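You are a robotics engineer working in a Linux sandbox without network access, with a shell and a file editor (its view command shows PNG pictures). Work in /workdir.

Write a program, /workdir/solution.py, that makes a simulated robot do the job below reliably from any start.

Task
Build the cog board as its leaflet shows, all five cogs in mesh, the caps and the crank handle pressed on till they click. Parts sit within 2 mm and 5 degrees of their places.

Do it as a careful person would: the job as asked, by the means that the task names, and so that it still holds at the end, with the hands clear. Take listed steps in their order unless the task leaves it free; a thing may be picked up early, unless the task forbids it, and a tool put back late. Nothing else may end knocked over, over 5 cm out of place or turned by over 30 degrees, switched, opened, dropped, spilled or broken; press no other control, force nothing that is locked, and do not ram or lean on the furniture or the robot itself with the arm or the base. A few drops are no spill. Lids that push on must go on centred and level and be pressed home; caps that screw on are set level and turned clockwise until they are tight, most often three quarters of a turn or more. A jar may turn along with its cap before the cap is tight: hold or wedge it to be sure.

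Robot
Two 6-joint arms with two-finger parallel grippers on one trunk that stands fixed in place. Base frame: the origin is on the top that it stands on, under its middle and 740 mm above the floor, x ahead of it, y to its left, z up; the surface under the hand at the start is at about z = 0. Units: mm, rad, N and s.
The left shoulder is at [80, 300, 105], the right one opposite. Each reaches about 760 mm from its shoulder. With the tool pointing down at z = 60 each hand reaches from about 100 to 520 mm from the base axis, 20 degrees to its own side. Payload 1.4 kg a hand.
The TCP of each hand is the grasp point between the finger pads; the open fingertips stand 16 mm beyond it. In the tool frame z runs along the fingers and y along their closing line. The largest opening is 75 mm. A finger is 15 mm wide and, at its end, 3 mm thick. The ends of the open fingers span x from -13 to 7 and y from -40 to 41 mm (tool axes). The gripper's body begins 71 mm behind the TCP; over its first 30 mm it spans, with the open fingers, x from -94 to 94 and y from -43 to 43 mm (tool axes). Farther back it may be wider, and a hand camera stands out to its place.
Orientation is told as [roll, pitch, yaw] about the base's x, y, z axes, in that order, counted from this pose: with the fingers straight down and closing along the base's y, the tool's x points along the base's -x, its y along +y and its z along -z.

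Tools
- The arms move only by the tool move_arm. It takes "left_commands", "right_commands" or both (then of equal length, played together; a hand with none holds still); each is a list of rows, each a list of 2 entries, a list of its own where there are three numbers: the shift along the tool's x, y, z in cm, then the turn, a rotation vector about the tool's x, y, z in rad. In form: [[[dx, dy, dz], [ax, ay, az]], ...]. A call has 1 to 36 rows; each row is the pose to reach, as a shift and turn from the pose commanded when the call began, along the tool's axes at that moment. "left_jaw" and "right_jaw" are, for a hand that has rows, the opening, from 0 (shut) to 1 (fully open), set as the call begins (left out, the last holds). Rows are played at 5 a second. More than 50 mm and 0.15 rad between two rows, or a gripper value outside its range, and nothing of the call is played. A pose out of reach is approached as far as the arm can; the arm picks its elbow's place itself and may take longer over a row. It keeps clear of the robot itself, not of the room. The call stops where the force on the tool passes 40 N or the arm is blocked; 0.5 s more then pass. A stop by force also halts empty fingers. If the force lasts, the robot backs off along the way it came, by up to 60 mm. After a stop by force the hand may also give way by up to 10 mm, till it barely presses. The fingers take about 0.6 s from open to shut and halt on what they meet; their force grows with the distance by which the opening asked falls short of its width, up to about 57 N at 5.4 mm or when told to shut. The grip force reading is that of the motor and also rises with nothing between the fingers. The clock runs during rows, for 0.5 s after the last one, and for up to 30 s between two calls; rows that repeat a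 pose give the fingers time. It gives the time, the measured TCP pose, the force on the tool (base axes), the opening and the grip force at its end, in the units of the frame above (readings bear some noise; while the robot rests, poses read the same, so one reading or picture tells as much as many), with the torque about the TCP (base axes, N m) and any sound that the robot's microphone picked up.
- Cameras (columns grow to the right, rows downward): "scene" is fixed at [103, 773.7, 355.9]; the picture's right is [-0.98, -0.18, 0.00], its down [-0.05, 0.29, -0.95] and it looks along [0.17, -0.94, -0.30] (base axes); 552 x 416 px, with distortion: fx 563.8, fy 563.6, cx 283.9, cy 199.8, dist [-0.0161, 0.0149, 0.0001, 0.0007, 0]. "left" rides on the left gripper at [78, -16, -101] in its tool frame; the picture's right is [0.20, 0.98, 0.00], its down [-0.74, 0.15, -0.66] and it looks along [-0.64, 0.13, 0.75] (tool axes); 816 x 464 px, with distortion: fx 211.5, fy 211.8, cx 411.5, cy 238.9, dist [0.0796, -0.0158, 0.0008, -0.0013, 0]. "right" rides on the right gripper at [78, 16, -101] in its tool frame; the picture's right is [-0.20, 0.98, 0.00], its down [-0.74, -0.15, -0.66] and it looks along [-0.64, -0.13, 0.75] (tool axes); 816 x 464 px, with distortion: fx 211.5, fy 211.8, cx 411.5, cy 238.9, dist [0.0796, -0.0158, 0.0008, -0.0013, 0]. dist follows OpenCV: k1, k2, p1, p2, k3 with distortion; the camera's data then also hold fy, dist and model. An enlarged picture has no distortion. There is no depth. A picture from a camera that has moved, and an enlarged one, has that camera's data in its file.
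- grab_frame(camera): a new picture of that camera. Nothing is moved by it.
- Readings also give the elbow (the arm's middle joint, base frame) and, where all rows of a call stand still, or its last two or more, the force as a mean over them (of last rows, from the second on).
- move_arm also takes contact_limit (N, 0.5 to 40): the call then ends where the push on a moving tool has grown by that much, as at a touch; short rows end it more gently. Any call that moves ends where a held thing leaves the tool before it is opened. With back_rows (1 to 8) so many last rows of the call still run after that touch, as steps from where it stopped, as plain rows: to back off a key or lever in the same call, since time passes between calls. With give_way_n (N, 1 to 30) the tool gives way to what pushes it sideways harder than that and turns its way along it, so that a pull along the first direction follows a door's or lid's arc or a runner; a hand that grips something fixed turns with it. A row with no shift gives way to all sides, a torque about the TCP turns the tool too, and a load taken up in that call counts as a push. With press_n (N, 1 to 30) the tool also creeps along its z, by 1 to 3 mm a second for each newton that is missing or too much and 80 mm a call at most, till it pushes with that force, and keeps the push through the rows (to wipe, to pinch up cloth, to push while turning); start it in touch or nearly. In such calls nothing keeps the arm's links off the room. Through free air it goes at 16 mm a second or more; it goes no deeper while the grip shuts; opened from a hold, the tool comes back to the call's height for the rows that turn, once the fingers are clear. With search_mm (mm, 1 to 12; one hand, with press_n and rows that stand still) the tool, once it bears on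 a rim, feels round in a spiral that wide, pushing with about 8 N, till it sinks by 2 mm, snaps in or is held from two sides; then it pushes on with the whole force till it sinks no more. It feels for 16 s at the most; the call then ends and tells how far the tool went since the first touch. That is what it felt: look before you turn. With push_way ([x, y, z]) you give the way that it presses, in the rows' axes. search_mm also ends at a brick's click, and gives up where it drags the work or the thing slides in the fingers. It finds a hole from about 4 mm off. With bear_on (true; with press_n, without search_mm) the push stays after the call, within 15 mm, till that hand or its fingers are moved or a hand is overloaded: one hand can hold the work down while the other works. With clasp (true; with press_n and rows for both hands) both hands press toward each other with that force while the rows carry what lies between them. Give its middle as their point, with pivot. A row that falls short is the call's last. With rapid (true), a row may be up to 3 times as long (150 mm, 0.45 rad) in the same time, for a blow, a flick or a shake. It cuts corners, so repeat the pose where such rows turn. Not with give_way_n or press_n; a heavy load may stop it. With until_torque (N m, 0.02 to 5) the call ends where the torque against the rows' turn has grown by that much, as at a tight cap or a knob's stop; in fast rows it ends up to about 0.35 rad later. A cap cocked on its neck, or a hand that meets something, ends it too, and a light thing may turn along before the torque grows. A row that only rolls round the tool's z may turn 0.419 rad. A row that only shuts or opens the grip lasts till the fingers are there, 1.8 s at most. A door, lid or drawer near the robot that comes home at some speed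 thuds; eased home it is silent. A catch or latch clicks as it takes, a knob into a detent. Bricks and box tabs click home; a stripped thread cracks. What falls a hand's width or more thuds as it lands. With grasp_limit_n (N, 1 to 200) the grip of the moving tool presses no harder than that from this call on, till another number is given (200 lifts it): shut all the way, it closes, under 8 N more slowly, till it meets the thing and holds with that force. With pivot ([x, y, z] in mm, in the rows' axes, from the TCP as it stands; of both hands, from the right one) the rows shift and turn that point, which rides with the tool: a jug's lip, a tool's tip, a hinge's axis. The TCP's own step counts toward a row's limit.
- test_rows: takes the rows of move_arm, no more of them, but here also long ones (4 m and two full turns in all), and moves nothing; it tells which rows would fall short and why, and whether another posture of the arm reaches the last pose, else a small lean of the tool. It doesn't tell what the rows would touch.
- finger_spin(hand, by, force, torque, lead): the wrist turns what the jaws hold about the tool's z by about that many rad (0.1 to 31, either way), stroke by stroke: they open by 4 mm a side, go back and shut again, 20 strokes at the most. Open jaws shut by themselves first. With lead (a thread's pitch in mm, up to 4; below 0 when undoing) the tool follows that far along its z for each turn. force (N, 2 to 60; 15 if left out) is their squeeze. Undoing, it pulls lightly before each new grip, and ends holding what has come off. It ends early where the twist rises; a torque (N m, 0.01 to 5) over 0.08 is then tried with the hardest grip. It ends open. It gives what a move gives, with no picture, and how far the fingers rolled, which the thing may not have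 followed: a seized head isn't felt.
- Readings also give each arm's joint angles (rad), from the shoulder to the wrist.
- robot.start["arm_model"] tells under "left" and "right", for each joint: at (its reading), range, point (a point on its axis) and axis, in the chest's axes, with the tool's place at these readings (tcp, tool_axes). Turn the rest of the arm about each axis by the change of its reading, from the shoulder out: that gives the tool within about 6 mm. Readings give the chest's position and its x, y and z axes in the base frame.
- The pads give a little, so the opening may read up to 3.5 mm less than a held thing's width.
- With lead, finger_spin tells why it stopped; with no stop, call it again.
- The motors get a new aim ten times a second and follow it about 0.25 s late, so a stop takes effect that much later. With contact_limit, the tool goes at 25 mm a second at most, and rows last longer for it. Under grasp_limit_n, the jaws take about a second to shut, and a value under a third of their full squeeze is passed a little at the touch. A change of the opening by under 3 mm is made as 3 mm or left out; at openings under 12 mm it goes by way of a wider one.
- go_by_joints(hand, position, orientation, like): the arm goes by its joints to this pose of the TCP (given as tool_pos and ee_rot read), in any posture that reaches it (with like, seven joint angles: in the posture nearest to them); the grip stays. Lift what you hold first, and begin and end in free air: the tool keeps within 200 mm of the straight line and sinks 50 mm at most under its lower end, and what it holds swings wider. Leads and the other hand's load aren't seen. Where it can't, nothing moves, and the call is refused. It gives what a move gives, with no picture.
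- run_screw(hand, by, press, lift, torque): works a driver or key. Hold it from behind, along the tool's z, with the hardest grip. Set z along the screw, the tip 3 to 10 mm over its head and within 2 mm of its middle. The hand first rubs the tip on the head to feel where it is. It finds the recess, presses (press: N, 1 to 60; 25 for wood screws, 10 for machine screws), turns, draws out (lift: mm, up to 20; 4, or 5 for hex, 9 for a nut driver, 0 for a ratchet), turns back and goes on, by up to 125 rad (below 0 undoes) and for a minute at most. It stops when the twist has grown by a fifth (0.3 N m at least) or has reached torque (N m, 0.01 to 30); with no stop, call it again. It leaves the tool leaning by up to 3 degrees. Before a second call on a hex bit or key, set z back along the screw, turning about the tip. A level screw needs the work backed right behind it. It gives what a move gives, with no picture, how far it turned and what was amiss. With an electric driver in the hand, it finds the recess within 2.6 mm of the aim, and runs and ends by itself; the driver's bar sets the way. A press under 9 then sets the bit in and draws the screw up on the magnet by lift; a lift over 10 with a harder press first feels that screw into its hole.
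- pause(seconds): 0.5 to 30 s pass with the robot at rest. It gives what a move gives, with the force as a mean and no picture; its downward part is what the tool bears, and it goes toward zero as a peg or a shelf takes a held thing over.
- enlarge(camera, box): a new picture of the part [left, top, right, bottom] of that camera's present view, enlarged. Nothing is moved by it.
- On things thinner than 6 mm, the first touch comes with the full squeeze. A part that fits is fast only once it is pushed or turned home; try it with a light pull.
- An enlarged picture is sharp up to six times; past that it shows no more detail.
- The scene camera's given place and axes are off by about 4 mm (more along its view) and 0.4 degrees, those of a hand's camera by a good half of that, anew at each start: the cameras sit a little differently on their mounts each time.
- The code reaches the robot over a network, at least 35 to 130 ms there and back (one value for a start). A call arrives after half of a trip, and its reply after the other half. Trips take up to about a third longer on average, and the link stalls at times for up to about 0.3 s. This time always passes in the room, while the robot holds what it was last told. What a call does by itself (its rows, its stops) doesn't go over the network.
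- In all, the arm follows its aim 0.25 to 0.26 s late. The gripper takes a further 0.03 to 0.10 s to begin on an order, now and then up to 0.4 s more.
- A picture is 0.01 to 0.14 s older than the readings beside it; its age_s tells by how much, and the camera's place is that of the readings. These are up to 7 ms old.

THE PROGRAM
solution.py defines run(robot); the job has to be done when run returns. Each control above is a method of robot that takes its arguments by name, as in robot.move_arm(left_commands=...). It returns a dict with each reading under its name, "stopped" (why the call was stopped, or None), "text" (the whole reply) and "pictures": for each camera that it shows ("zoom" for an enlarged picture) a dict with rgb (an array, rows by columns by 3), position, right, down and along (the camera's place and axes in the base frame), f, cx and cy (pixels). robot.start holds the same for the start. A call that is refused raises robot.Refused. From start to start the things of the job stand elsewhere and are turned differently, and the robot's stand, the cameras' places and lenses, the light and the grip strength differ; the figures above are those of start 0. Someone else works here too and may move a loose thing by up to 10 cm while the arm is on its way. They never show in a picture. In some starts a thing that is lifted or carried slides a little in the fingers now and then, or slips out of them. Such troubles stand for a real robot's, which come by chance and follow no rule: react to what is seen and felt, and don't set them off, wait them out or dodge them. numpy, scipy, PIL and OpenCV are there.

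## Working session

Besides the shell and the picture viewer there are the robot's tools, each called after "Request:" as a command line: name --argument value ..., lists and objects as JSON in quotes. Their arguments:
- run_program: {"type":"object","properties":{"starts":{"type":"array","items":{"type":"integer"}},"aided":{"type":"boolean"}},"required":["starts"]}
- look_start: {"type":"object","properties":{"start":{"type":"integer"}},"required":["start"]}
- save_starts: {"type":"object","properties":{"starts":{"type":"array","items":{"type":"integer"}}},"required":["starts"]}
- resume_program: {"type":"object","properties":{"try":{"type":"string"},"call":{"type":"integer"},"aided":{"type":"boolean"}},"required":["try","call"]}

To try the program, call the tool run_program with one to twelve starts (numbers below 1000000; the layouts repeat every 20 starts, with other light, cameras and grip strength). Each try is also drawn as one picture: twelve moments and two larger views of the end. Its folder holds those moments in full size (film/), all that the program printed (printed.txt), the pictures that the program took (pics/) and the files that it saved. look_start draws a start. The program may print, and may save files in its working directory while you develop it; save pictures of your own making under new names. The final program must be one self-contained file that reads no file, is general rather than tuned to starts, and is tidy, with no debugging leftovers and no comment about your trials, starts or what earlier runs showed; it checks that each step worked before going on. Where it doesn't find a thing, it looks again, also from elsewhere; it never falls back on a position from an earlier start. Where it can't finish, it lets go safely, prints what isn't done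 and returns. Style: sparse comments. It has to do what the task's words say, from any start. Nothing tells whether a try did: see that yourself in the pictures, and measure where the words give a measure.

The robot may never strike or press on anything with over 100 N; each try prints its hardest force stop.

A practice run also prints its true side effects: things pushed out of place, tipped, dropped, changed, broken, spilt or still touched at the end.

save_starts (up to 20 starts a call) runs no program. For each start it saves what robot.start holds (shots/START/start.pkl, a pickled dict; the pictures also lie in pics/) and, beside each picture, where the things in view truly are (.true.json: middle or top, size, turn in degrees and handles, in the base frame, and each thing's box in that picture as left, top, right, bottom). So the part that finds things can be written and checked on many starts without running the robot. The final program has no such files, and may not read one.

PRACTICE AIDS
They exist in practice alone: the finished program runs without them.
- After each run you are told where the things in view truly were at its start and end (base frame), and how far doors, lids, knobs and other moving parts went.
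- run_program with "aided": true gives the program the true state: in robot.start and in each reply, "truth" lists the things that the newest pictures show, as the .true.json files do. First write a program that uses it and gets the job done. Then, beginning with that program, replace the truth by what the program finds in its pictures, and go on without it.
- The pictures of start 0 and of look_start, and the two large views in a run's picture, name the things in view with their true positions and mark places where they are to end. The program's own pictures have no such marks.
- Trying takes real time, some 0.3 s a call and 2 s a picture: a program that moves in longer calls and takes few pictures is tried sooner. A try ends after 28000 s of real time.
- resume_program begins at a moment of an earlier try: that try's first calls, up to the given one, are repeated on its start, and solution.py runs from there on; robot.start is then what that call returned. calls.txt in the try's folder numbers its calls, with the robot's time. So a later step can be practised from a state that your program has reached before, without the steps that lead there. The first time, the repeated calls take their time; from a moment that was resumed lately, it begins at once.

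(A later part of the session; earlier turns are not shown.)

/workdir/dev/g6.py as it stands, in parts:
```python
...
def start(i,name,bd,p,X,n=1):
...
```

View /workdir/start0/pics/000_scene.png

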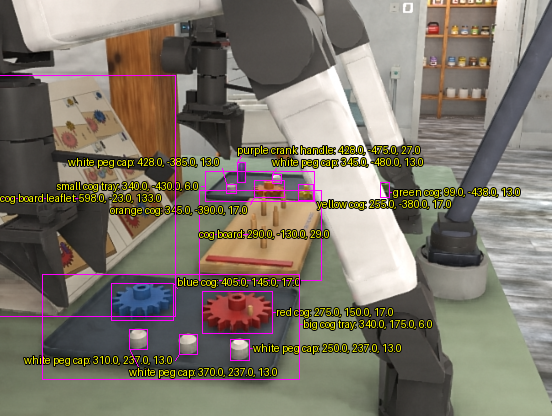

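View /workdir/start0/pics/000_left.png

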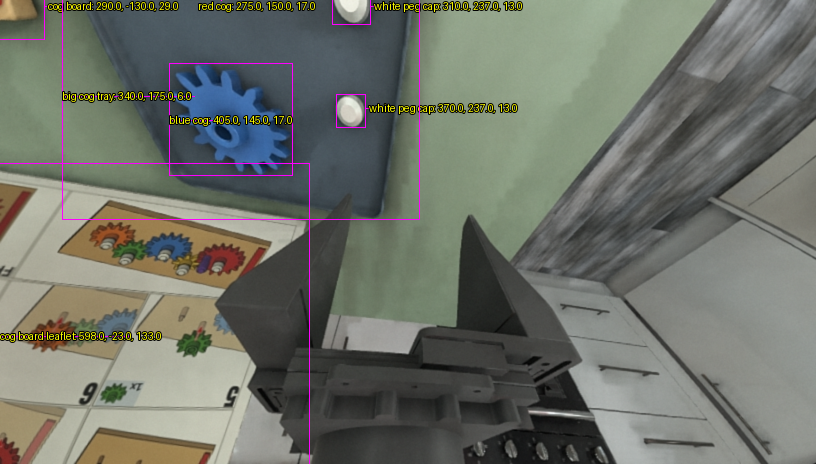

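View /workdir/start0/pics/000_right.png

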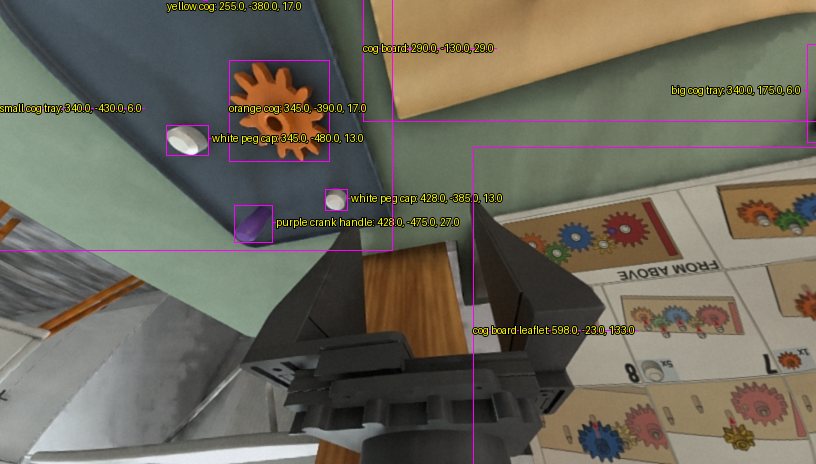

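```bash
mkdir -p /workdir/src && cd /workdir && cat > src/a_geom.py <<'EOF'
"""Builds the cog board: five cogs in mesh, five caps and the crank handle."""
import cv2
import numpy as np
from scipy.spatial.transform import Rotation

PI = np.pi
DOWN = np.diag([-1.0, 1.0, -1.0])
norm = np.linalg.norm


# ---------------------------------------------------------------- poses

def rot(v):
    return cv2.Rodrigues(np.array(v, float))[0]


def rotvec(R):
    return cv2.Rodrigues(np.ascontiguousarray(R[:3, :3]))[0].ravel()


def pose(p=(0, 0, 0), R=None):
    T = np.eye(4)
    T[:3, 3] = p
    if R is not None:
        T[:3, :3] = R
    return T


def spin(yaw, p=(0, 0, 0)):
    return pose(p, rot([0, 0, yaw]))


def inv(T):
    return pose(-T[:3, :3].T @ T[:3, 3], T[:3, :3].T)


def apply(T, X):
    return np.asarray(X, float) @ T[:3, :3].T + T[:3, 3]


def nudge(T, d):
    return pose(T[:3, 3] + d[:3], rot(d[3:]) @ T[:3, :3])


def between(A, B):
    """The shift and turn d with nudge(A, d) == B."""
    turn = Rotation.from_matrix(B[:3, :3] @ A[:3, :3].T).as_rotvec()
    return np.r_[B[:3, 3] - A[:3, 3], turn]


def raised(T, h):
    return pose([0, 0, h]) @ T


def heading(T):
    return np.arctan2(T[1, 0], T[0, 0])


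def lean(T):
    return np.arccos(np.clip(T[2, 2], -1, 1))


def wrap(a, period=2 * PI):
    return (a + period / 2) % period - period / 2


def tool_pose(p, yaw, tilt=0.0):
    """Fingers down at p; a positive tilt points them away from the camera."""
    return pose(p, rot([0, 0, yaw]) @ rot([0, -tilt, 0]) @ DOWN)


# ---------------------------------------------------------------- arm geometry

LINKS = [([0, 0, 0], 2), ([19.5, 0, 0], 1), ([0, 0, 264], 1),
         ([-59.9, 0, 245.35], 1), ([-0.26, 0, 73.7], 0), ([0, 0, 0], 2)]
FLANGE = pose([-44.05, 0, -166.4], DOWN)
LOW = np.array([-2.5, -1.5, 0.08, -1.5, -1.5, -2.02])
HIGH = np.array([2.5, 2.0, 3.0, 1.5, 1.5, 2.02])


def forward(base, q, frames=False):
    T, chain = pose(base), []
    for j, (shift, axis) in enumerate(LINKS):
        turn = rot(np.eye(3)[axis] * q[j])
        T = T @ pose(shift, rot([0, -PI, 0]) @ turn if j == 4 else turn)
        chain.append(T)
    T = T @ FLANGE
    return (T, chain) if frames else T


def jacobian(base, q):
    T, chain = forward(base, q, True)
    axes = np.array([F[:3, link[1]] for F, link in zip(chain, LINKS)])
    arms = T[:3, 3] - np.array([F[:3, 3] for F in chain])
    return np.vstack([np.cross(axes, arms).T, axes.T])


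def inverse(base, T):
    """Joint angles for a tool pose (elbow up), or None out of reach."""
    W = T @ inv(FLANGE)
    x, y, z = W[:3, 3] - base
    swing = np.arctan2(y, x)
    R = rot([0, 0, -swing]) @ W[:3, :3]
    pitch = np.arctan2(R[0, 2], R[2, 2])
    x, _, z = np.array([np.hypot(x, y) - 19.5, 0, z]) + rot([0, pitch, 0]) @ LINKS[4][0]
    upper, fore = 264.0, np.hypot(59.9, 245.35)
    cosine = (x * x + z * z - upper ** 2 - fore ** 2) / (2 * upper * fore)
    if abs(cosine) > 0.995:
        return None
    bend = np.arccos(cosine)
    shoulder = np.arctan2(x, z) - np.arctan2(fore * np.sin(bend), upper + fore * cosine)
    elbow = bend + np.arctan2(59.9, 245.35)
    return np.array([swing, shoulder, elbow, wrap(pitch + PI - shoulder - elbow),
                     -np.arcsin(R[1, 2]), np.arctan2(R[1, 0], R[1, 1])])
EOF
cat > dev/t.py <<'EOF'
import sys,pickle; sys.path.insert(0,'/workdir/src')
from a_geom import *
np.set_printoptions(precision=3,suppress=True,linewidth=200)
log=pickle.load(open('/workdir/dev/log6_13.pkl','rb'))
for l in [l for l in log if l['side']!='scene'][::12]:
    sg=1 if l['side']=='left' else -1; base=np.array([60,300*sg,105.]); q=l['q']
    a=np.array([-sg*q[0],q[1],q[2],q[3],sg*(q[4]-PI/2),sg*q[5]])
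    print(between(forward(base,a),l['T']), inverse(base,l['T'])-a, np.abs(between(forward(base,inverse(base,l['T'])),l['T'])).max())
st=pickle.load(open('/workdir/shots/3/start.pkl','rb')); print({k:v for k,v in st.items() if k not in('pictures','arm_model')})
for s in range(20):
    st=pickle.load(open(f'/workdir/shots/{s}/start.pkl','rb')); print(st['chest position'],end=' ')
EOF
python3 dev/t.py
```

```text
[-0.326 -0.008 -0.321  0.001  0.002 -0.   ] [-0.     0.001 -0.     0.001 -0.001  0.   ] 1.1368683772161603e-13
[-0.15  -0.094 -0.063  0.    -0.002 -0.   ] [-0.001 -0.001  0.002 -0.002  0.001  0.   ] 5.684341886080802e-14
[ 0.219  0.129 -0.397  0.     0.001  0.   ] [ 0.001  0.002 -0.     0.    -0.001 -0.001] 5.684341886080802e-14
[ 0.091 -0.151  0.515 -0.    -0.002 -0.   ] [-0.    -0.001 -0.002  0.001  0.001  0.   ] 1.4210854715202004e-13
[-0.063 -0.07  -0.498 -0.001  0.001 -0.001] [-0.     0.001  0.001 -0.    -0.    -0.001] 1.2789769243681803e-13
[-0.188  0.277 -0.18  -0.    -0.002 -0.001] [ 0.001 -0.001  0.002 -0.002 -0.002 -0.002] 1.1368683772161603e-13
[-0.039 -0.295 -0.181 -0.001  0.001  0.   ] [-0.     0.001  0.     0.001 -0.     0.001] 1.7053025658242404e-13
{'stopped': None, 'text': 'time_s: 0.0\nleft_tool_pos: [398.0, 295.0, 114.4]\nleft_ee_rot: [-0.01, 0.01, 0.005]\nleft_ft_force: [-0.8, -1.1, 0.2]\nleft_moment: [-0.02, 0.0, -0.02]\nleft_width: 75.0\nleft_grasp_force: 0.1\nleft_joint angles: [0.009, 0.44, 0.0, 1.33, 1.382, 1.56, 0.012]\nleft_elbow: [193.1, 298.9, 343.9]\nright_tool_pos: [398.1, -295.1, 122.0]\nright_ee_rot: [0.009, 0.021, -0.007]\nright_ft_force: [0.4, 0.1, -0.7]\nright_moment: [-0.03, -0.03, 0.01]\nright_width: 75.0\nright_grasp_force: 0.1\nright_joint angles: [0.007, 0.452, 0.0, 1.283, 1.426, 1.56, 0.016]\nright_elbow: [194.9, -298.9, 342.0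]\nchest position: [0.0, 0.2, 105.1]\nchest axes: [[1.0, 0.0, 0.0], [0.0, 1.0, 0.0], [0.0, 0.0, 1.0]]', 'time_s': 0.0, 'left_tool_pos': [398.0, 295.0, 114.4], 'left_ee_rot': [-0.01, 0.01, 0.005], 'left_ft_force': [-0.8, -1.1, 0.2], 'left_moment': [-0.02, 0.0, -0.02], 'left_width': 75.0, 'left_grasp_force': 0.1, 'left_joint angles': [0.009, 0.44, 0.0, 1.33, 1.382, 1.56, 0.012], 'left_elbow': [193.1, 298.9, 343.9], 'right_tool_pos': [398.1, -295.1, 122.0], 'right_ee_rot': [0.009, 0.021, -0.007], 'right_ft_force': [0.4, 0.1, -0.7], 'right_moment': [-0.03, -0.03, 0.01], 'right_width': 75.0, 'right_grasp_force': 0.1, 'right_joint angles': [0.007, 0.452, 0.0, 1.283, 1.426, 1.56, 0.016], 'right_elbow': [194.9, -298.9, 342.0], 'chest position': [0.0, 0.2, 105.1], 'chest axes': [[1.0, 0.0, 0.0], [0.0, 1.0, 0.0], [0.0, 0.0, 1.0]]}
[-0.0, -0.1, 105.1] [0.1, -0.2, 104.9] [-0.0, -0.0, 105.0] [0.0, 0.2, 105.1] [-0.1, 0.0, 105.0] [-0.0, -0.1, 104.9] [-0.1, 0.1, 105.0] [-0.0, -0.1, 104.9] [0.1, -0.1, 105.0] [-0.1, -0.1, 105.0] [-0.1, -0.1, 105.0] [0.0, 0.0, 105.0] [0.0, 0.0, 105.0] [-0.0, -0.2, 105.1] [-0.0, 0.0, 104.9] [0.0, 0.1, 104.9] [-0.0, 0.0, 105.0] [-0.1, 0.0, 105.0] [-0.2, -0.0, 105.0] [0.1, -0.1, 105.1] 
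```

```bash
cd /workdir && cat > dev/e5.py <<'EOF'

import pickle
BAND=np.array([6,19,14,12,11,14])*1e-3
class A:
    def __init__(s,robot,side):
        s.r=robot; s.side=side; s.base=np.array([60,300 if side=='left' else -300,105.]); s.log=[]; s.tag=''; s.qc=None; s.read(robot.start)
    def read(s,r):
        g=lambda k:np.array(r[s.side+'_'+k])
        s.T=pose(g('tool_pos'),Rotation.from_euler('xyz',g('ee_rot')).as_matrix()@DOWN); s.q=inverse(s.base,s.T); s.F=g('ft_force'); s.M=g('moment')
        s.log.append(dict(tag=s.tag,q=s.q,qc=s.qc,F=s.F,M=s.M,T=s.T,t=r['time_s'],stopped=r['stopped'],text=r['text'][:200]))
        if r['stopped']: print(s.tag,r['stopped'])
    def goto(s,T):
        r=s.r.go_by_joints(hand=s.side,position=T[:3,3].tolist(),orientation=Rotation.from_matrix(T[:3,:3]@DOWN).as_euler('xyz').tolist()); s.qc=inverse(s.base,T); s.read(r)
    def play(s,qs,jaw=None,**kw):
        C=inv(forward(s.base,s.qc)); D=[C@forward(s.base,q) for q in qs]
        kw[s.side+'_commands']=[[(d[:3,3]/10).tolist(),rotvec(d).tolist()] for d in D]
        if jaw is not None: kw[s.side+'_jaw']=jaw
        r=s.r.move_arm(**kw); s.qc=qs[-1].copy(); s.read(r); return r
    def line(s,T,step=10,jaw=None):
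        d=between(s.T,T); n=int(max(1,norm(d[:3])/step,norm(d[3:])/.06))+1
        P=np.array([inverse(s.base,nudge(s.T,d*i/n)) for i in range(n+1)]); qs=P[1:]+BAND*np.clip(np.diff(P,axis=0)/5e-4,-1,1)
        s.play([(s.qc+qs[0])/2]+list(qs),jaw)
def run(robot):
    rng=np.random.default_rng(0); out={}
    for side,sg in (('left',1),('right',-1)):
        a=A(robot,side); p0=np.array([300,345,0]) if sg>0 else np.array([160,-560,0]); yaw=0 if sg>0 else -.6
        a.goto(tool_pose(p0+[0,0,120],yaw)); a.line(tool_pose(p0+[0,0,60],yaw),jaw=0)
        # staircases
        q0=a.qc.copy()
        for k in list(range(0,30))+list(range(30,-30,-1)):
            a.tag='stair'; a.play([q0+k*BAND/10*np.array([2,1,-1,1,1,1])])
        # single steps with compensation
        for k in range(60):
            a.tag='step'; dq=rng.choice([-1,1],6)*rng.choice([0,.001,.002,.004,.008,.016],6); dq[rng.random(6)<.2]=0
            if k%6==5: a.tag='home'; a.line(tool_pose(p0+[0,0,60],yaw)); continue
            tgt=a.q+dq+BAND*np.sign(dq); a.play([tgt]*(1 if k<30 else 3)); a.log[-1]['dq']=dq
        # descents
        for k in range(3):
            a.tag='up'; a.line(tool_pose(p0+[0,0,80],yaw))
            for z in range(76,39,-4): a.tag='down'; a.line(tool_pose(p0+[0,0,z],yaw),3)
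        for z in range(36,5,-3): a.tag='touch'; a.line(tool_pose(p0+[0,0,z],yaw),3)
        qt=a.q.copy(); Jm=jacobian(a.base,qt); K=np.array([80,80,80,10,10,10.])*1e3
        for F in (2,5,8,11,14,17,20,23,26,10,0):
            a.tag='press%d'%F; q=qt+Jm.T@[0,0,-F,0,0,0]/K*np.array([1,1,1,.5,.5,.5]); a.play([(a.qc+q)/2,q,q,q])
            if a.log[-1]['stopped']: break
        a.tag='out'; a.line(tool_pose(p0+[0,0,100],yaw)); out[side]=a.log
    pickle.dump(out,open('log.pkl','wb'))
EOF
cat src/a_geom.py dev/e5.py > solution.py
```

```text
(no output)
```

Request:
run_program --starts '[0]'

```text
start 0: the program ran to its end; ended at 422 s after 416 calls; force stops 0; side effects: none; picture: runs/008_start0/film.png
truly, at the start (base frame, mm): cog board middle [290.0, -130.0, 29.0], turned -90.0 degrees; red cog middle [275.0, 150.0, 17.0], turned 142.0 degrees; yellow cog middle [255.0, -380.0, 17.0], turned -154.0 degrees; blue cog middle [405.0, 145.0, 17.0], turned 68.0 degrees; green cog middle [99.0, -438.0, 13.0], turned -166.0 degrees; orange cog middle [345.0, -390.0, 17.0], turned -6.0 degrees; white peg cap middle [250.0, 237.0, 13.0], turned -90.0 degrees; white peg cap middle [310.0, 237.0, 13.0], turned -90.0 degrees; white peg cap middle [370.0, 237.0, 13.0], turned -90.0 degrees; white peg cap middle [345.0, -480.0, 13.0], turned -90.0 degrees; white peg cap middle [428.0, -385.0, 13.0], turned -90.0 degrees; purple crank handle middle [428.0, -475.0, 27.0], turned -90.0 degrees; big cog tray middle [340.0, 175.0, 6.0], turned -90.0 degrees; small cog tray middle [340.0, -430.0, 6.0], turned -90.0 degrees; cog board leaflet middle [598.0, -23.0, 133.0], turned -90.0 degrees
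truly, at the end (base frame, mm): cog board middle [290.0, -130.0, 29.0], turned -90.0 degrees; red cog middle [275.0, 150.0, 17.0], turned 142.0 degrees; yellow cog middle [255.0, -380.0, 17.0], turned -154.0 degrees; blue cog middle [405.0, 145.0, 17.0], turned 68.0 degrees; orange cog middle [345.0, -390.0, 17.0], turned -6.0 degrees; white peg cap middle [250.0, 237.0, 13.0], turned -90.0 degrees; white peg cap middle [310.0, 237.0, 13.0], turned -90.0 degrees; white peg cap middle [370.0, 237.0, 13.0], turned -90.0 degrees; white peg cap middle [345.0, -480.0, 13.0], turned -90.0 degrees; white peg cap middle [428.0, -385.0, 13.0], turned -90.0 degrees; purple crank handle middle [428.0, -475.0, 27.0], turned -90.0 degrees; big cog tray middle [340.0, 175.0, 6.0], turned -90.0 degrees; small cog tray middle [340.0, -430.0, 6.0], turned -90.0 degrees
```

```bash
cd /workdir && cat > dev/t.py <<'EOF'
import sys,pickle; sys.path.insert(0,'/workdir/src')
from a_geom import *
np.set_printoptions(precision=1,suppress=True,linewidth=220)
out=pickle.load(open('/workdir/runs/008_start0/log.pkl','rb'))
import matplotlib; matplotlib.use('Agg'); import matplotlib.pyplot as plt
EOF
python3 dev/t.py 2>&1 | tail -1
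cat > dev/t.py <<'EOF'
import sys,pickle; sys.path.insert(0,'/workdir/src')
from a_geom import *
np.set_printoptions(precision=1,suppress=True,linewidth=220)
out=pickle.load(open('/workdir/runs/008_start0/log.pkl','rb'))
for side,L in out.items():
    base=np.array([60,300 if side=='left' else -300,105.]); print('==',side)
    S=[l for l in L if l['tag']=='stair']
    if side=='left':
      for j in range(6):
        print('lag',j,np.array([1e3*(l['qc']-l['q'])[j] for l in S[4:30]+S[50:]]).round().astype(int))
    for l in L:
        if l['tag'].startswith('press') or (l['tag']=='touch' and l['T'][2,3]<25):
            tau=jacobian(base,l['q']).T@np.r_[l['F'],l['M']*1e3]/1e3
            print(l['tag'],l['T'][:3,3],'F',l['F'],'lag',1e3*(l['qc']-l['q']),'tau',np.round(tau*100))
EOF
python3 dev/t.py
```

```text
ModuleNotFoundError: No module named 'matplotlib'
== left
lag 0 [  9   9   7   8   7   7   5   5   4   5   6   8   8   8   5   6   7   6   7   9   9  10   9   9   8   9  -2  -3  -3  -4  -6  -8  -7  -7  -8  -6  -7  -7  -6  -8  -7  -8  -7  -9 -10 -10 -11  -7  -8  -4  -7  -7  -7  -8
  -8  -8  -8  -6  -7 -10  -9 -11  -8  -7  -5  -5]
lag 1 [ 12  10  13  15   8   9   7   9  10  12  13  16   8  10   9  10  13   9  12  12  12  13  13  16   8   9 -19 -22 -21 -22 -24 -26 -16 -19 -19 -21 -24 -16 -18 -19 -21 -23 -25 -16 -17 -19 -17 -19 -19 -20 -20 -22 -13 -11
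 -12 -14 -15 -16 -18  -9 -11 -12 -13 -13 -13 -11]
lag 2 [  2   3   0  -2  -4  -5  -4  -5  -6  -8  -8 -10 -11 -13 -13 -11 -14 -11 -13 -12 -13 -12 -10 -12 -11 -11  16  18  15  16  15  17  12  13  13  13  15  12  13  13  13  15  15  12  12  10   9  12  12  10  11  12   8   6
   7   8   9  11  12   8   9  10  10  10   9   8]
lag 3 [ -5  -5  -3  -2  -1   1  -1   1   2   3   3   5   6   7   7   4   7   7   9   6   7   6   5   7   5   5 -11 -13 -14 -15 -13 -14 -11 -12 -11 -11 -12 -11 -12 -10 -10 -12 -12 -11  -9  -5  -5  -9  -9  -8 -10 -11  -8  -8
  -9 -11 -11 -13 -15 -12 -13 -14 -14 -15 -13  -9]
lag 4 [  4   6   6   7   8  10  10  11  12  13   7   6   8   9  10  11  12  13  14   8   9  10  11  12  14  15  -9 -10 -11 -12  -7  -6  -8  -9 -10 -11 -12  -7  -8  -9 -10 -11 -12  -7  -8  -8 -10 -11 -11 -12  -6  -8  -9 -10
 -11 -12 -13 -14 -15  -8  -9 -10 -11 -13 -13 -15]
lag 5 [ -4  -2  -1   0   3   3   5   7   7   9   6   7   8  11  11  13  14  10  11   8   8  10   7   8  11  12 -13 -15 -15 -17  -8  -7 -10 -11 -12  -9 -11 -11 -12 -13 -10 -10 -13 -11 -12  -5  -6  -6  -8  -9  -8  -8  -9 -11
 -12 -12 -12 -10 -11  -9 -10 -11  -8 -10 -11 -14]
touch [298.5 344.   24.1] F [-0.5  0.1  1. ] lag [ -4.5  18.2  14.  -18.6  -9.1  12.5] tau [  2. -16.   0.  19.   6.  -3.]
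touch [297.1 345.8  20.3] F [ 0.4 -0.1  1.7] lag [  2.5  19.3   8.8 -16.    9.6 -10.5] tau [ -2. -37. -41.   2.  -4.   2.]
touch [298.2 343.8  17.9] F [-0.6  0.4  1.3] lag [ -4.1  17.1  14.  -19.5  -9.4  10.1] tau [  7. -20.  -0.  23.  11.  -7.]
touch [297.2 345.8  15.5] F [ 0.  -1.8  5.1] lag [  2.1  20.9  12.2 -21.    9.6 -13.1] tau [ -39. -113.  -84.   28.  -26.   12.]
touch [297.6 344.1  15.5] F [0.6 0.2 6.9] lag [ -6.   25.2  20.3 -34.   -8.4  11. ] tau [  -5. -157. -145.   18.    7.   -8.]
touch [297.3 345.7  15.2] F [ 0.2 -0.4  9.7] lag [ -3.4  30.8  25.7 -44.4   9.6 -12.6] tau [  -3. -218. -182.   39.   -2.    9.]
touch [297.7 344.1  15. ] F [ 0.6  0.4 12.1] lag [ -5.1  36.1  32.1 -55.6  -6.    8.7] tau [   7. -270. -238.   44.   14.   -2.]
press2 [297.5 344.7  15.6] F [0.2 0.3 2.8] lag [-1.9  7.1  5.4 -6.7 -1.6 -0.1] tau [  4. -67. -62.   5.   7.  -3.]
press5 [297.6 344.2  15.4] F [1.  1.2 4.5] lag [  0.2  15.   11.8 -12.7  -2.6  -0.2] tau [  27. -106. -119.   -3.   18.   -2.]
press8 [297.6 344.4  15.2] F [ 0.5 -0.3  6.8] lag [ -0.5  22.9  18.3 -18.7  -3.6   0.5] tau [  -6. -157. -141.   18.   -2.    4.]
press11 [297.8 344.   15.2] F [1.6 1.  8.2] lag [  1.   30.7  25.6 -25.6  -4.6  -1. ] tau [  20. -192. -204.    1.   15.   -1.]
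press14 [297.6 344.3  15. ] F [ 2.3  0.5 12.8] lag [ -0.2  39.3  31.3 -31.5  -5.6   0.1] tau [   6. -297. -307.   10.   10.    2.]
press17 [297.7 344.   14.9] F [ 2.2  0.7 15.6] lag [  1.1  45.4  39.9 -39.8  -6.9  -1.2] tau [   8. -367. -362.   17.   14.   -2.]
press20 [297.6 344.3  14.7] F [ 0.9  0.8 17.2] lag [ -0.6  53.4  46.2 -45.9  -6.9   0.4] tau [  17. -389. -345.   56.   23.   -1.]
press23 [297.2 344.2  14.6] F [ 1.9  0.6 19.7] lag [  0.1  63.2  50.9 -51.8  -8.9  -0.3] tau [   8. -448. -419.   49.   16.   -0.]
press26 [297.1 344.5  14.4] F [ 1.4  0.5 20.9] lag [ -1.8  71.1  57.2 -58.   -8.8  -0.3] tau [   5. -473. -426.   64.   18.   -3.]
press10 [297.3 344.8  15.4] F [ 0.6 -0.1  9.4] lag [ -2.4  29.6  22.3 -23.9  -4.3   0.3] tau [  -0. -215. -192.   28.    4.    6.]
press0 [297.4 344.8  16. ] F [ 0.9 -0.7  0.8] lag [-2.3  2.5  1.5 -3.8 -1.   0.3] tau [-22. -28. -45. -19. -16.   2.]
== right
touch [ 158.5 -559.5   24.4] F [-0.4  0.4  1.3] lag [ -3.5  12.6   9.6  -8.8 -10.    6.5] tau [ -6. -26.  -4.  21.  -7.  -0.]
touch [ 161.3 -558.5   23.4] F [ 0.  -2.6  0.4] lag [  1.9 -20.5  13.  -12.7   8.8  -2.9] tau [-24. -28. -86. -53. -22.  11.]
touch [ 159.1 -559.8   19.3] F [-0.5 -0.2  0.9] lag [ -5.    9.1  17.4 -15.7  -8.6  13. ] tau [-21. -21. -14.   7. -11.  -4.]
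touch [ 161.  -559.5   19.4] F [-1.  -2.8  2.1] lag [  2.1 -20.5  21.3 -21.7  12.1  -8.1] tau [ -52.  -68. -107.  -37.  -40.   15.]
touch [ 159.5 -559.8   18.9] F [ 1.8 -1.6  9.5] lag [ -4.   23.8  24.4 -29.9  10.3  16. ] tau [  28. -260. -255.  -13.   -7.   -2.]
touch [ 160.2 -559.6   19. ] F [ 0.9 -1.6  9.4] lag [  0.9  27.5  32.2 -42.7   1.6  16.2] tau [   5. -252. -237.   -2.  -18.    2.]
touch [ 159.6 -559.8   18.9] F [ 0.3  0.3 11.1] lag [ -7.5  33.2  37.9 -53.4  15.2  14.5] tau [   5. -279. -202.   53.  -20.   -8.]
touch [ 159.4 -559.8   18.9] F [ 0.  -0.4 12.5] lag [ -4.2  38.5  44.2 -65.   15.2   4.4] tau [  -1. -319. -246.   46.  -29.    5.]
press2 [ 159.7 -559.7   19.3] F [0.6 0.3 3.7] lag [-2.8  6.4  6.2 -6.   5.  -0.2] tau [  21. -100.  -76.   10.    1.   -1.]
press5 [ 160.2 -559.5   19.1] F [ 0.6 -1.   4.9] lag [-3.6 16.9 11.9 -9.8  6.5 -0.4] tau [   6. -130. -128.   -3.   -8.    2.]
press8 [ 160.1 -559.5   18.9] F [ 0.3 -0.2  5.8] lag [ -2.7  25.8  19.2 -15.5   9.1   0.6] tau [   7. -153. -123.   14.  -10.    1.]
press11 [ 160.  -559.4   18.8] F [ 0.7 -0.4  9. ] lag [ -2.5  35.8  25.6 -20.8  12.5   0.5] tau [  15. -236. -194.   21.  -12.    1.]
press14 [ 160.3 -559.2   18.7] F [ 0.5  0.4 12.2] lag [ -3.2  44.   34.  -28.2  14.7  -0.8] tau [  15. -311. -227.   53.  -18.   -5.]
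press17 [ 160.3 -559.2   18.5] F [ 0.4 -0.1 14.7] lag [ -3.   53.2  41.  -33.3  18.1   0.9] tau [  10. -380. -290.   52.  -23.    0.]
press20 [ 160.4 -559.    18.3] F [ 0.7 -1.6 16.5] lag [ -2.6  62.2  48.2 -39.4  19.7   0.6] tau [   0. -436. -372.   27.  -34.    2.]
press23 [ 160.9 -559.1   18.1] F [ 0.8 -0.9 19.5] lag [ -4.2  70.6  56.1 -44.7  23.1   0.1] tau [   7. -510. -410.   52.  -41.   -4.]
press26 [ 160.8 -558.6   17.6] F [ 0.5 -1.  23.6] lag [ -5.3  80.8  60.2 -48.4  27.9   1.2] tau [   6. -610. -482.   73.  -50.    5.]
press10 [ 160.1 -559.4   18.9] F [-0.4 -0.1 10.2] lag [ -4.5  32.   24.  -19.8  14.1   0.4] tau [ -12. -258. -189.   45.  -26.    1.]
press0 [ 159.6 -559.6   19.3] F [ 0.1 -1.3  2.2] lag [-3.9  1.6 -0.7 -0.1  5.3  1.9] tau [ -9. -66. -82. -19. -14.   6.]
```

```bash
cd /workdir && cat > dev/t.py <<'EOF'
import sys,pickle; sys.path.insert(0,'/workdir/src')
from a_geom import *
np.set_printoptions(precision=1,suppress=True,linewidth=250)
out=pickle.load(open('/workdir/runs/008_start0/log.pkl','rb'))
for side,L in out.items():
    print('==',side)
    for j in range(6):
        D=[]
        for a,b in zip(L,L[1:]):
            if b['tag']=='step' and b['dq'][j]!=0:
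                s=np.sign(b['dq'][j]); D.append((round(abs(b['dq'][j])*1e3),s,(b['q']-a['q'])[j]*s*1e3,(b['qc']-a['q'])[j]*s*1e3,(b['qc']-b['q'])[j]*s*1e3))
        D=np.array(D)
        for s in (1,-1):
            print(j,s,' | '.join('%d: %s'%(m,' '.join('%.0f'%x for x in D[(D[:,0]==m)&(D[:,1]==s),2])) for m in (1,2,4,8,16)))
    print([round(b['t']-a['t'],2) for a,b in zip(L,L[1:]) if b['tag']=='step'][::10])
    for l in [l for l in L if l['tag'] in('up','down','home')][:22]: print(l['tag'],l['T'][:3,3],1e3*(l['qc']-l['q']))
EOF
python3 dev/t.py
```

```text
== left
0 1 1:  | 2: 1 6 | 4: 7 3 3 4 | 8: 10 13 | 16: 16 18 15
0 -1 1: 0 1 | 2: 4 5 4 4 | 4: -1 5 5 2 | 8: 2 6 6 | 16: 10 14 16 16
1 1 1: 1 | 2: 5 3 -0 2 10 -0 8 | 4: 1 -0 3 2 6 | 8: 12 17 | 16: 21 22 16
1 -1 1: 4 | 2: 1 7 1 7 9 2 12 | 4: 9 16 | 8: 10 10 16 15 | 16: 27 22 24
2 1 1: 7 -1 1 7 2 -1 | 2: 3 | 4: 1 11 2 3 7 | 8: 0 5 | 16: 18 19 17 24
2 -1 1: 3 2 | 2: -1 -2 2 | 4: 3 1 1 | 8: 4 6 3 8 | 16: 14 8 8 27 16
3 1 1: 6 10 1 | 2: 5 10 | 4: 13 10 11 6 3 | 8: 10 14 | 16: 19 18 22
3 -1 1: 1 2 | 2: 4 1 2 | 4: 4 -0 0 | 8: 6 0 4 4 9 10 1 | 16: 17 17 17 15 9 9
4 1 1: 4 2 3 9 | 2: 3 3 | 4: 7 9 9 9 10 | 8:  | 16: 17 16 18
4 -1 1: 4 1 3 1 4 2 | 2: 3 1 -1 6 5 | 4: 7 | 8: 9 7 | 16: 15 18 16 18
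5 1 1: 0 7 2 2 5 11 | 2: 5 7 4 | 4: 1 1 8 10 3 6 4 | 8: 6 4 4 13 | 16: 
5 -1 1: 4 3 1 7 4 9 | 2: 4 | 4:  | 8: 9 10 10 | 16: 16 21 16
[0.8, 0.8, 0.8, 1.2, 1.3]
home [297.7 345.7  59.3] [  1.8  19.5 -18.7   9.   11.8  18.2]
home [297.5 345.5  58.7] [  5.7  18.7 -20.7 -13.3   5.7  12.3]
home [300.3 344.7  61.9] [ -5.6 -16.2  -8.9 -17.9 -10.7   9.6]
home [298.9 345.4  60. ] [  0.9   2.6  13.  -15.   14.5 -10. ]
home [300.6 346.1  62.9] [  2.4  -5.7  -9.9 -10.9  11.3  17.6]
home [297.4 345.7  59.6] [-11.4  20.8 -18.9 -16.1 -10.1  12.4]
home [299.  346.1  59.8] [ -9.5 -17.8 -16.5 -12.4 -13.3  -4.8]
home [299.6 345.7  59.4] [-6.9 15.1  1.4 10.5  7.3 11.9]
home [297.9 344.9  61.2] [  5.3  22.4  14.1   2.6  10.1 -16.3]
home [298.8 344.6  60.6] [ -5.7  24.2  10.8 -14.  -11.   10.7]
up [301.  345.6  81.5] [  0.3 -12.5 -13.2  14.9  -0.4 -12.7]
down [298.4 344.3  75.1] [ -4.8  16.   11.9 -16.2  -3.9  12.8]
down [298.6 346.   72.5] [  1.9   6.6  14.8 -18.    5.5 -11.9]
down [297.6 344.1  67.3] [ -5.3  20.8   7.9 -15.1  -6.8  13.3]
down [299.5 346.6  63.5] [ -1.1  14.8  15.7 -14.4  10.2  -4.7]
down [299.5 344.2  60.2] [ -4.6  -2.6  14.1 -14.7  -7.1  11.6]
down [298.7 346.   55.9] [  1.7  18.3  13.4 -15.7  10.2 -13.7]
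down [298.5 344.1  52.3] [ -4.8  18.4  14.6 -19.4  -6.7   3.1]
down [298.  346.3  47.6] [  1.1  18.5  11.5 -16.    9.9  -9.1]
down [298.1 344.1  43.5] [ -5.1  16.   13.4 -18.7  -9.6  11.1]
down [299.  346.9  40. ] [ -0.8  15.   17.2 -18.1   9.9  -7.6]
up [300.7 344.8  81.4] [ -5.4 -18.7  -8.3   8.   -4.6  11.4]
== right
0 1 1: 6 4 5 3 | 2: 4 4 6 4 6 | 4: 9 7 10 9 10 | 8: 9 5 12 8 | 16: 17 18 14
0 -1 1: -1 3 | 2: 1 4 7 | 4: 5 3 2 5 | 8: 9 14 12 | 16: 20 17
1 1 1: 7 7 | 2: 11 10 6 16 14 | 4: 13 12 16 9 16 12 | 8: 9 14 18 19 | 16: 18 26 26 22 27
1 -1 1: 3 | 2: 1 -2 | 4:  | 8: 1 1 | 16: 12 10 9 13 12
2 1 1: -4 4 9 | 2: -1 0 4 | 4: 1 3 2 | 8: 5 7 | 16: 20 10 8 8 11 9 15 14
2 -1 1: 6 4 5 | 2: 13 9 8 -1 4 | 4: 4 7 | 8: 18 13 8 | 16: 30 20 22 29 11
3 1 1: 6 4 2 5 | 2: 6 8 13 13 | 4: 14 4 7 | 8: 9 15 | 16: 25 28
3 -1 1: 0 0 | 2: 1 3 | 4: 4 3 6 | 8: 6 12 | 16: 11
4 1 1: 2 6 1 3 3 3 4 4 | 2: 4 6 | 4: 8 6 10 | 8: 9 10 7 | 16: 15 17 17 14 19
4 -1 1: 1 3 3 3 | 2: 4 6 | 4: 2 3 4 3 | 8: 7 | 16: 17 16
5 1 1: 5 4 4 | 2: 4 6 9 | 4: 9 8 10 5 | 8: 12 7 5 11 14 | 16: 12 23
5 -1 1: 11 6 | 2: 9 10 3 10 7 | 4: 11 16 11 14 | 8: 9 15 9 16 10 | 16: 
[0.8, 0.8, 0.8, 1.2, 1.2]
home [ 162.1 -559.3   58.1] [ -0.3  10.1  13.8 -12.    9.2  17.3]
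home [ 160.8 -559.6   59.7] [-11.8 -28.   21.7 -20.2  -5.5  18.9]
home [ 159.8 -561.2   60.2] [ -2.  -23.9  -7.2 -14.9 -12.7 -11. ]
home [ 160.1 -559.5   59.2] [ -2.  -20.8  12.9 -11.6 -15.3 -11.8]
home [ 159.2 -561.5   58.2] [ -0.6 -27.6  16.7  -9.4 -12.6  10.6]
home [ 161.2 -562.    60.7] [  4.5 -19.9  -9.   -8.9 -10.6  10.5]
home [ 160.6 -558.9   60.4] [  2.7 -17.9  13.9 -14.8 -10.   -6.7]
home [ 159.7 -558.8   59.2] [ -6.5 -24.2  15.5   5.7 -12.2  11.6]
home [ 159.9 -560.5   61.5] [  4.5 -20.7  -6.5 -18.8   1.9  -5.5]
home [ 161.9 -560.6   58.9] [-10.8 -24.9  16.7  -8.8  11.  -11.2]
up [ 159.8 -560.5   79.1] [ -5.1 -20.7 -15.6  15.3   0.   10.1]
down [ 160.4 -557.9   75.4] [  2.   16.9  12.8 -17.3  -0.9  -8.7]
down [ 158.7 -559.1   70.2] [ -3.   11.2  13.9 -16.6 -10.4  11. ]
down [ 160.7 -559.5   67.2] [  2.7 -21.6  13.4 -11.4  -9.5  -9.6]
down [ 159.6 -560.2   62.5] [ -3.   11.8  13.7 -10.8   7.7  10. ]
down [ 160.8 -560.5   61.4] [  2.6 -18.8  19.5 -15.7  -7.5 -10.6]
down [ 159.9 -559.    53.2] [ -3.4  10.7  11.7 -11.2   4.   11.4]
down [ 160.  -558.4   50.8] [  3.1 -21.7  11.1 -13.4  -9.3  -9.1]
down [ 159.3 -558.6   46.6] [-4.8 20.   6.6 -8.8  9.4 14.8]
down [ 160.4 -557.8   43. ] [  0.4  15.9  11.9 -16.7  -9.9  10.2]
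down [ 159.8 -558.    39.7] [ -5.9  16.2  14.8 -19.6   8.4  -7.1]
up [ 160.2 -559.6   80.6] [ -4.5 -19.7 -11.7   7.5  -5.9  11.7]
```

```bash
cd /workdir
cat > dev/t.py <<'EOF'
import sys,pickle,json,glob; sys.path.insert(0,'/workdir/src')
from a_geom import *
np.set_printoptions(precision=2,suppress=True,linewidth=250)
print(json.load(open('/workdir/shots/0/pics/000_left.true.json')).__repr__()[:600])
for s in range(20):
    st=pickle.load(open(f'/workdir/shots/{s}/start.pkl','rb'))
    for sd in ('left','right'):
        im=cv2.GaussianBlur(st['pictures'][sd]['rgb'].astype(np.float32),(0,0),1)
        g=np.median(im[370:450,350:460].reshape(-1,3),0)
        px=im[:230].reshape(-1,3); n=px/g*g.mean(); gr=1-(n[:,0]+n[:,2])/2/n[:,1]
        t=px[(gr>.06)&(gr<.25)&(n[:,1]>n[:,0])&(n[:,1]>n[:,2])&(n[:,1]>70)]; t=np.median(t,0)
        tr=json.load(open(f'/workdir/shots/{s}/pics/000_{sd}.true.json')); tr=tr['things'] if isinstance(tr,dict) else tr
        C=[]
        for o in tr:
            if 'cap' in o['name']:
                l,tp,r,b=[int(v) for v in o['box']]; p=im[max(tp,0):b,max(l,0):r].reshape(-1,3)
                if len(p)>200 and p[:,1].max()>120: p=p[p[:,1]>.6*p[:,1].max()]; C.append(p)
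        c=np.vstack(C) if C else np.ones((1,3)); m=np.median(c,0)
        f=lambda v:(v/v[1])[[0,2]]
        print(s,sd[0],'grip %3d'%g[1],'table %3d'%t[1],'cap %3d %3d'%(np.percentile(c[:,1],20),np.percentile(c[:,1],90)),'cap raw',f(m),'cap/grip',f(m/g),'cap/table',f(m/t),'table/grip',f(t/g))
EOF
python3 dev/t.py
```

```text
{'time_s': 0.0, 'things': [{'name': 'cog board', 'centre': [290.0, -130.0, 29.0], 'size': [330.0, 150.0, 58.0], 'yaw': -90.0, 'tilt': 0, 'foot_top_z': [0.0, 58.0], 'box': [-24, -26, 44, 39]}, {'name': 'red cog', 'centre': [275.0, 150.0, 17.0], 'size': [89.0, 89.0, 26.0], 'yaw': 142.0, 'tilt': 0, 'foot_top_z': [4.0, 30.0], 'box': [198, -35, 244, -25]}, {'name': 'yellow cog', 'centre': [255.0, -380.0, 17.0], 'size': [49.0, 49.0, 26.0], 'yaw': -154.0, 'tilt': 0, 'foot_top_z': [4.0, 30.0]}, {'name': 'blue cog', 'centre': [405.0, 145.0, 17.0], 'size': [79.0, 78.0, 26.0], 'yaw': 68.0, 'tilt': 0, 'foTraceback (most recent call last):
  File "/workdir/dev/t.py", line 16, in <module>
    l,tp,r,b=[int(v) for v in o['box']]; p=im[max(tp,0):b,max(l,0):r].reshape(-1,3)
                              ~^^^^^^^
KeyError: 'box'
```

```bash
cd /workdir && sed -i "s/if 'cap' in o\['name'\]:/if 'cap' in o['name'] and 'box' in o and o['box'][3]>0 and o['box'][2]>0:/; /json.load(open('\/workdir\/shots\/0/d" dev/t.py && python3 dev/t.py
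```

```text
0 l grip  59 table 147 cap 167 237 cap raw [1.   0.95] cap/grip [1.01 0.98] cap/table [1.13 1.13] table/grip [0.9  0.86]
0 r grip  40 table 119 cap 164 219 cap raw [1.01 0.95] cap/grip [1.01 0.99] cap/table [1.11 1.15] table/grip [0.92 0.86]
1 l grip  53 table 124 cap 151 220 cap raw [1.03 0.92] cap/grip [0.98 0.98] cap/table [1.1  1.14] table/grip [0.89 0.87]
1 r grip  45 table 130 cap 178 238 cap raw [1.05 0.95] cap/grip [1.01 1.01] cap/table [1.1  1.16] table/grip [0.92 0.87]
2 l grip  46 table 130 cap 157 203 cap raw [1.01 0.94] cap/grip [1.   0.98] cap/table [1.12 1.14] table/grip [0.89 0.86]
2 r grip  48 table 107 cap 139 182 cap raw [1.04 0.94] cap/grip [1.01 1.  ] cap/table [1.12 1.14] table/grip [0.9  0.87]
3 l grip  65 table 146 cap 213 254 cap raw [0.98 1.02] cap/grip [1.02 0.95] cap/table [1.13 1.1 ] table/grip [0.9  0.86]
3 r grip  49 table 141 cap 178 221 cap raw [0.98 1.01] cap/grip [1.02 0.95] cap/table [1.13 1.09] table/grip [0.9  0.87]
4 l grip  51 table 125 cap 159 200 cap raw [0.99 0.97] cap/grip [0.99 0.97] cap/table [1.11 1.13] table/grip [0.9  0.86]
4 r grip  39 table 103 cap 121 169 cap raw [0.99 0.96] cap/grip [1.01 0.98] cap/table [1.12 1.14] table/grip [0.9  0.86]
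5 l grip  37 table 108 cap 117 164 cap raw [0.99 1.04] cap/grip [0.99 0.96] cap/table [1.12 1.12] table/grip [0.89 0.85]
5 r grip  47 table 141 cap 178 253 cap raw [0.98 1.01] cap/grip [1.03 0.98] cap/table [1.11 1.13] table/grip [0.92 0.87]
6 l grip  58 table 148 cap 178 238 cap raw [1.06 0.94] cap/grip [0.96 1.  ] cap/table [1.07 1.14] table/grip [0.9  0.88]
6 r grip  48 table 130 cap 155 205 cap raw [1.06 0.93] cap/grip [0.99 0.99] cap/table [1.1  1.13] table/grip [0.9  0.88]
7 l grip  70 table 156 cap 183 238 cap raw [0.98 1.02] cap/grip [1.02 0.96] cap/table [1.1  1.11] table/grip [0.92 0.87]
7 r grip  56 table 145 cap 181 239 cap raw [0.99 1.02] cap/grip [1.03 0.98] cap/table [1.12 1.14] table/grip [0.92 0.86]
8 l grip  58 table 136 cap 175 235 cap raw [0.99 1.  ] cap/grip [1.   0.97] cap/table [1.12 1.13] table/grip [0.89 0.85]
8 r grip  56 table 151 cap 205 243 cap raw [0.99 0.97] cap/grip [1.03 0.98] cap/table [1.12 1.11] table/grip [0.91 0.88]
9 l grip  45 table 123 cap 154 213 cap raw [1.07 0.94] cap/grip [0.99 0.98] cap/table [1.12 1.13] table/grip [0.88 0.86]
9 r grip  49 table 143 cap 193 251 cap raw [1.01 0.97] cap/grip [1.02 0.97] cap/table [1.11 1.13] table/grip [0.92 0.86]
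10 l grip  49 table 122 cap 147 202 cap raw [1.03 0.92] cap/grip [0.97 1.  ] cap/table [1.09 1.16] table/grip [0.89 0.86]
10 r grip  45 table 128 cap 175 213 cap raw [1.05 0.9 ] cap/grip [1. 1.] cap/table [1.11 1.15] table/grip [0.9  0.87]
11 l grip  57 table 136 cap 172 232 cap raw [1.12 0.99] cap/grip [0.97 0.97] cap/table [1.1  1.08] table/grip [0.88 0.89]
11 r grip  63 table 158 cap 191 254 cap raw [0.99 1.01] cap/grip [1.02 0.94] cap/table [1.1 1.1] table/grip [0.92 0.86]
12 l grip  59 table 138 cap 167 215 cap raw [1.01 0.93] cap/grip [0.99 0.99] cap/table [1.09 1.14] table/grip [0.91 0.87]
12 r grip  51 table 121 cap 143 194 cap raw [1.02 0.91] cap/grip [1.01 1.  ] cap/table [1.12 1.14] table/grip [0.9  0.88]
13 l grip  46 table 117 cap 143 194 cap raw [1.04 0.97] cap/grip [1.   0.98] cap/table [1.12 1.12] table/grip [0.9  0.87]
13 r grip  43 table 118 cap 153 195 cap raw [0.98 1.01] cap/grip [1.03 0.97] cap/table [1.12 1.12] table/grip [0.92 0.87]
14 l grip  60 table 154 cap 198 254 cap raw [1.01 0.94] cap/grip [0.98 1.  ] cap/table [1.1  1.15] table/grip [0.9  0.87]
14 r grip  50 table 136 cap 163 219 cap raw [1.03 0.91] cap/grip [1.02 0.98] cap/table [1.11 1.14] table/grip [0.92 0.86]
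15 l grip  53 table 134 cap 168 236 cap raw [1.04 0.99] cap/grip [1.01 0.98] cap/table [1.11 1.14] table/grip [0.91 0.86]
15 r grip  48 table 134 cap 178 220 cap raw [1.02 0.96] cap/grip [1.   0.98] cap/table [1.09 1.13] table/grip [0.92 0.87]
16 l grip  46 table 134 cap 158 201 cap raw [1.02 0.96] cap/grip [1.01 0.99] cap/table [1.12 1.13] table/grip [0.9  0.87]
16 r grip  45 table 132 cap 146 198 cap raw [1.   0.97] cap/grip [1.02 0.97] cap/table [1.12 1.12] table/grip [0.91 0.86]
17 l grip  64 table 155 cap 192 254 cap raw [0.99 0.99] cap/grip [1.   0.97] cap/table [1.11 1.12] table/grip [0.9  0.87]
17 r grip  45 table 175 cap 193 254 cap raw [0.97 0.99] cap/grip [1.03 0.96] cap/table [1.17 1.06] table/grip [0.88 0.9 ]
18 l grip  56 table 147 cap 190 254 cap raw [1.02 0.98] cap/grip [0.99 0.97] cap/table [1.1  1.14] table/grip [0.9  0.85]
18 r grip  55 table 145 cap 177 225 cap raw [1.   0.99] cap/grip [1.02 0.96] cap/table [1.12 1.12] table/grip [0.91 0.85]
19 l grip  62 table 158 cap 170 251 cap raw [1.01 0.98] cap/grip [0.99 0.96] cap/table [1.1  1.11] table/grip [0.9  0.87]
19 r grip  49 table 139 cap 153 219 cap raw [1.02 1.01] cap/grip [1.   0.99] cap/table [1.13 1.12] table/grip [0.88 0.89]
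```

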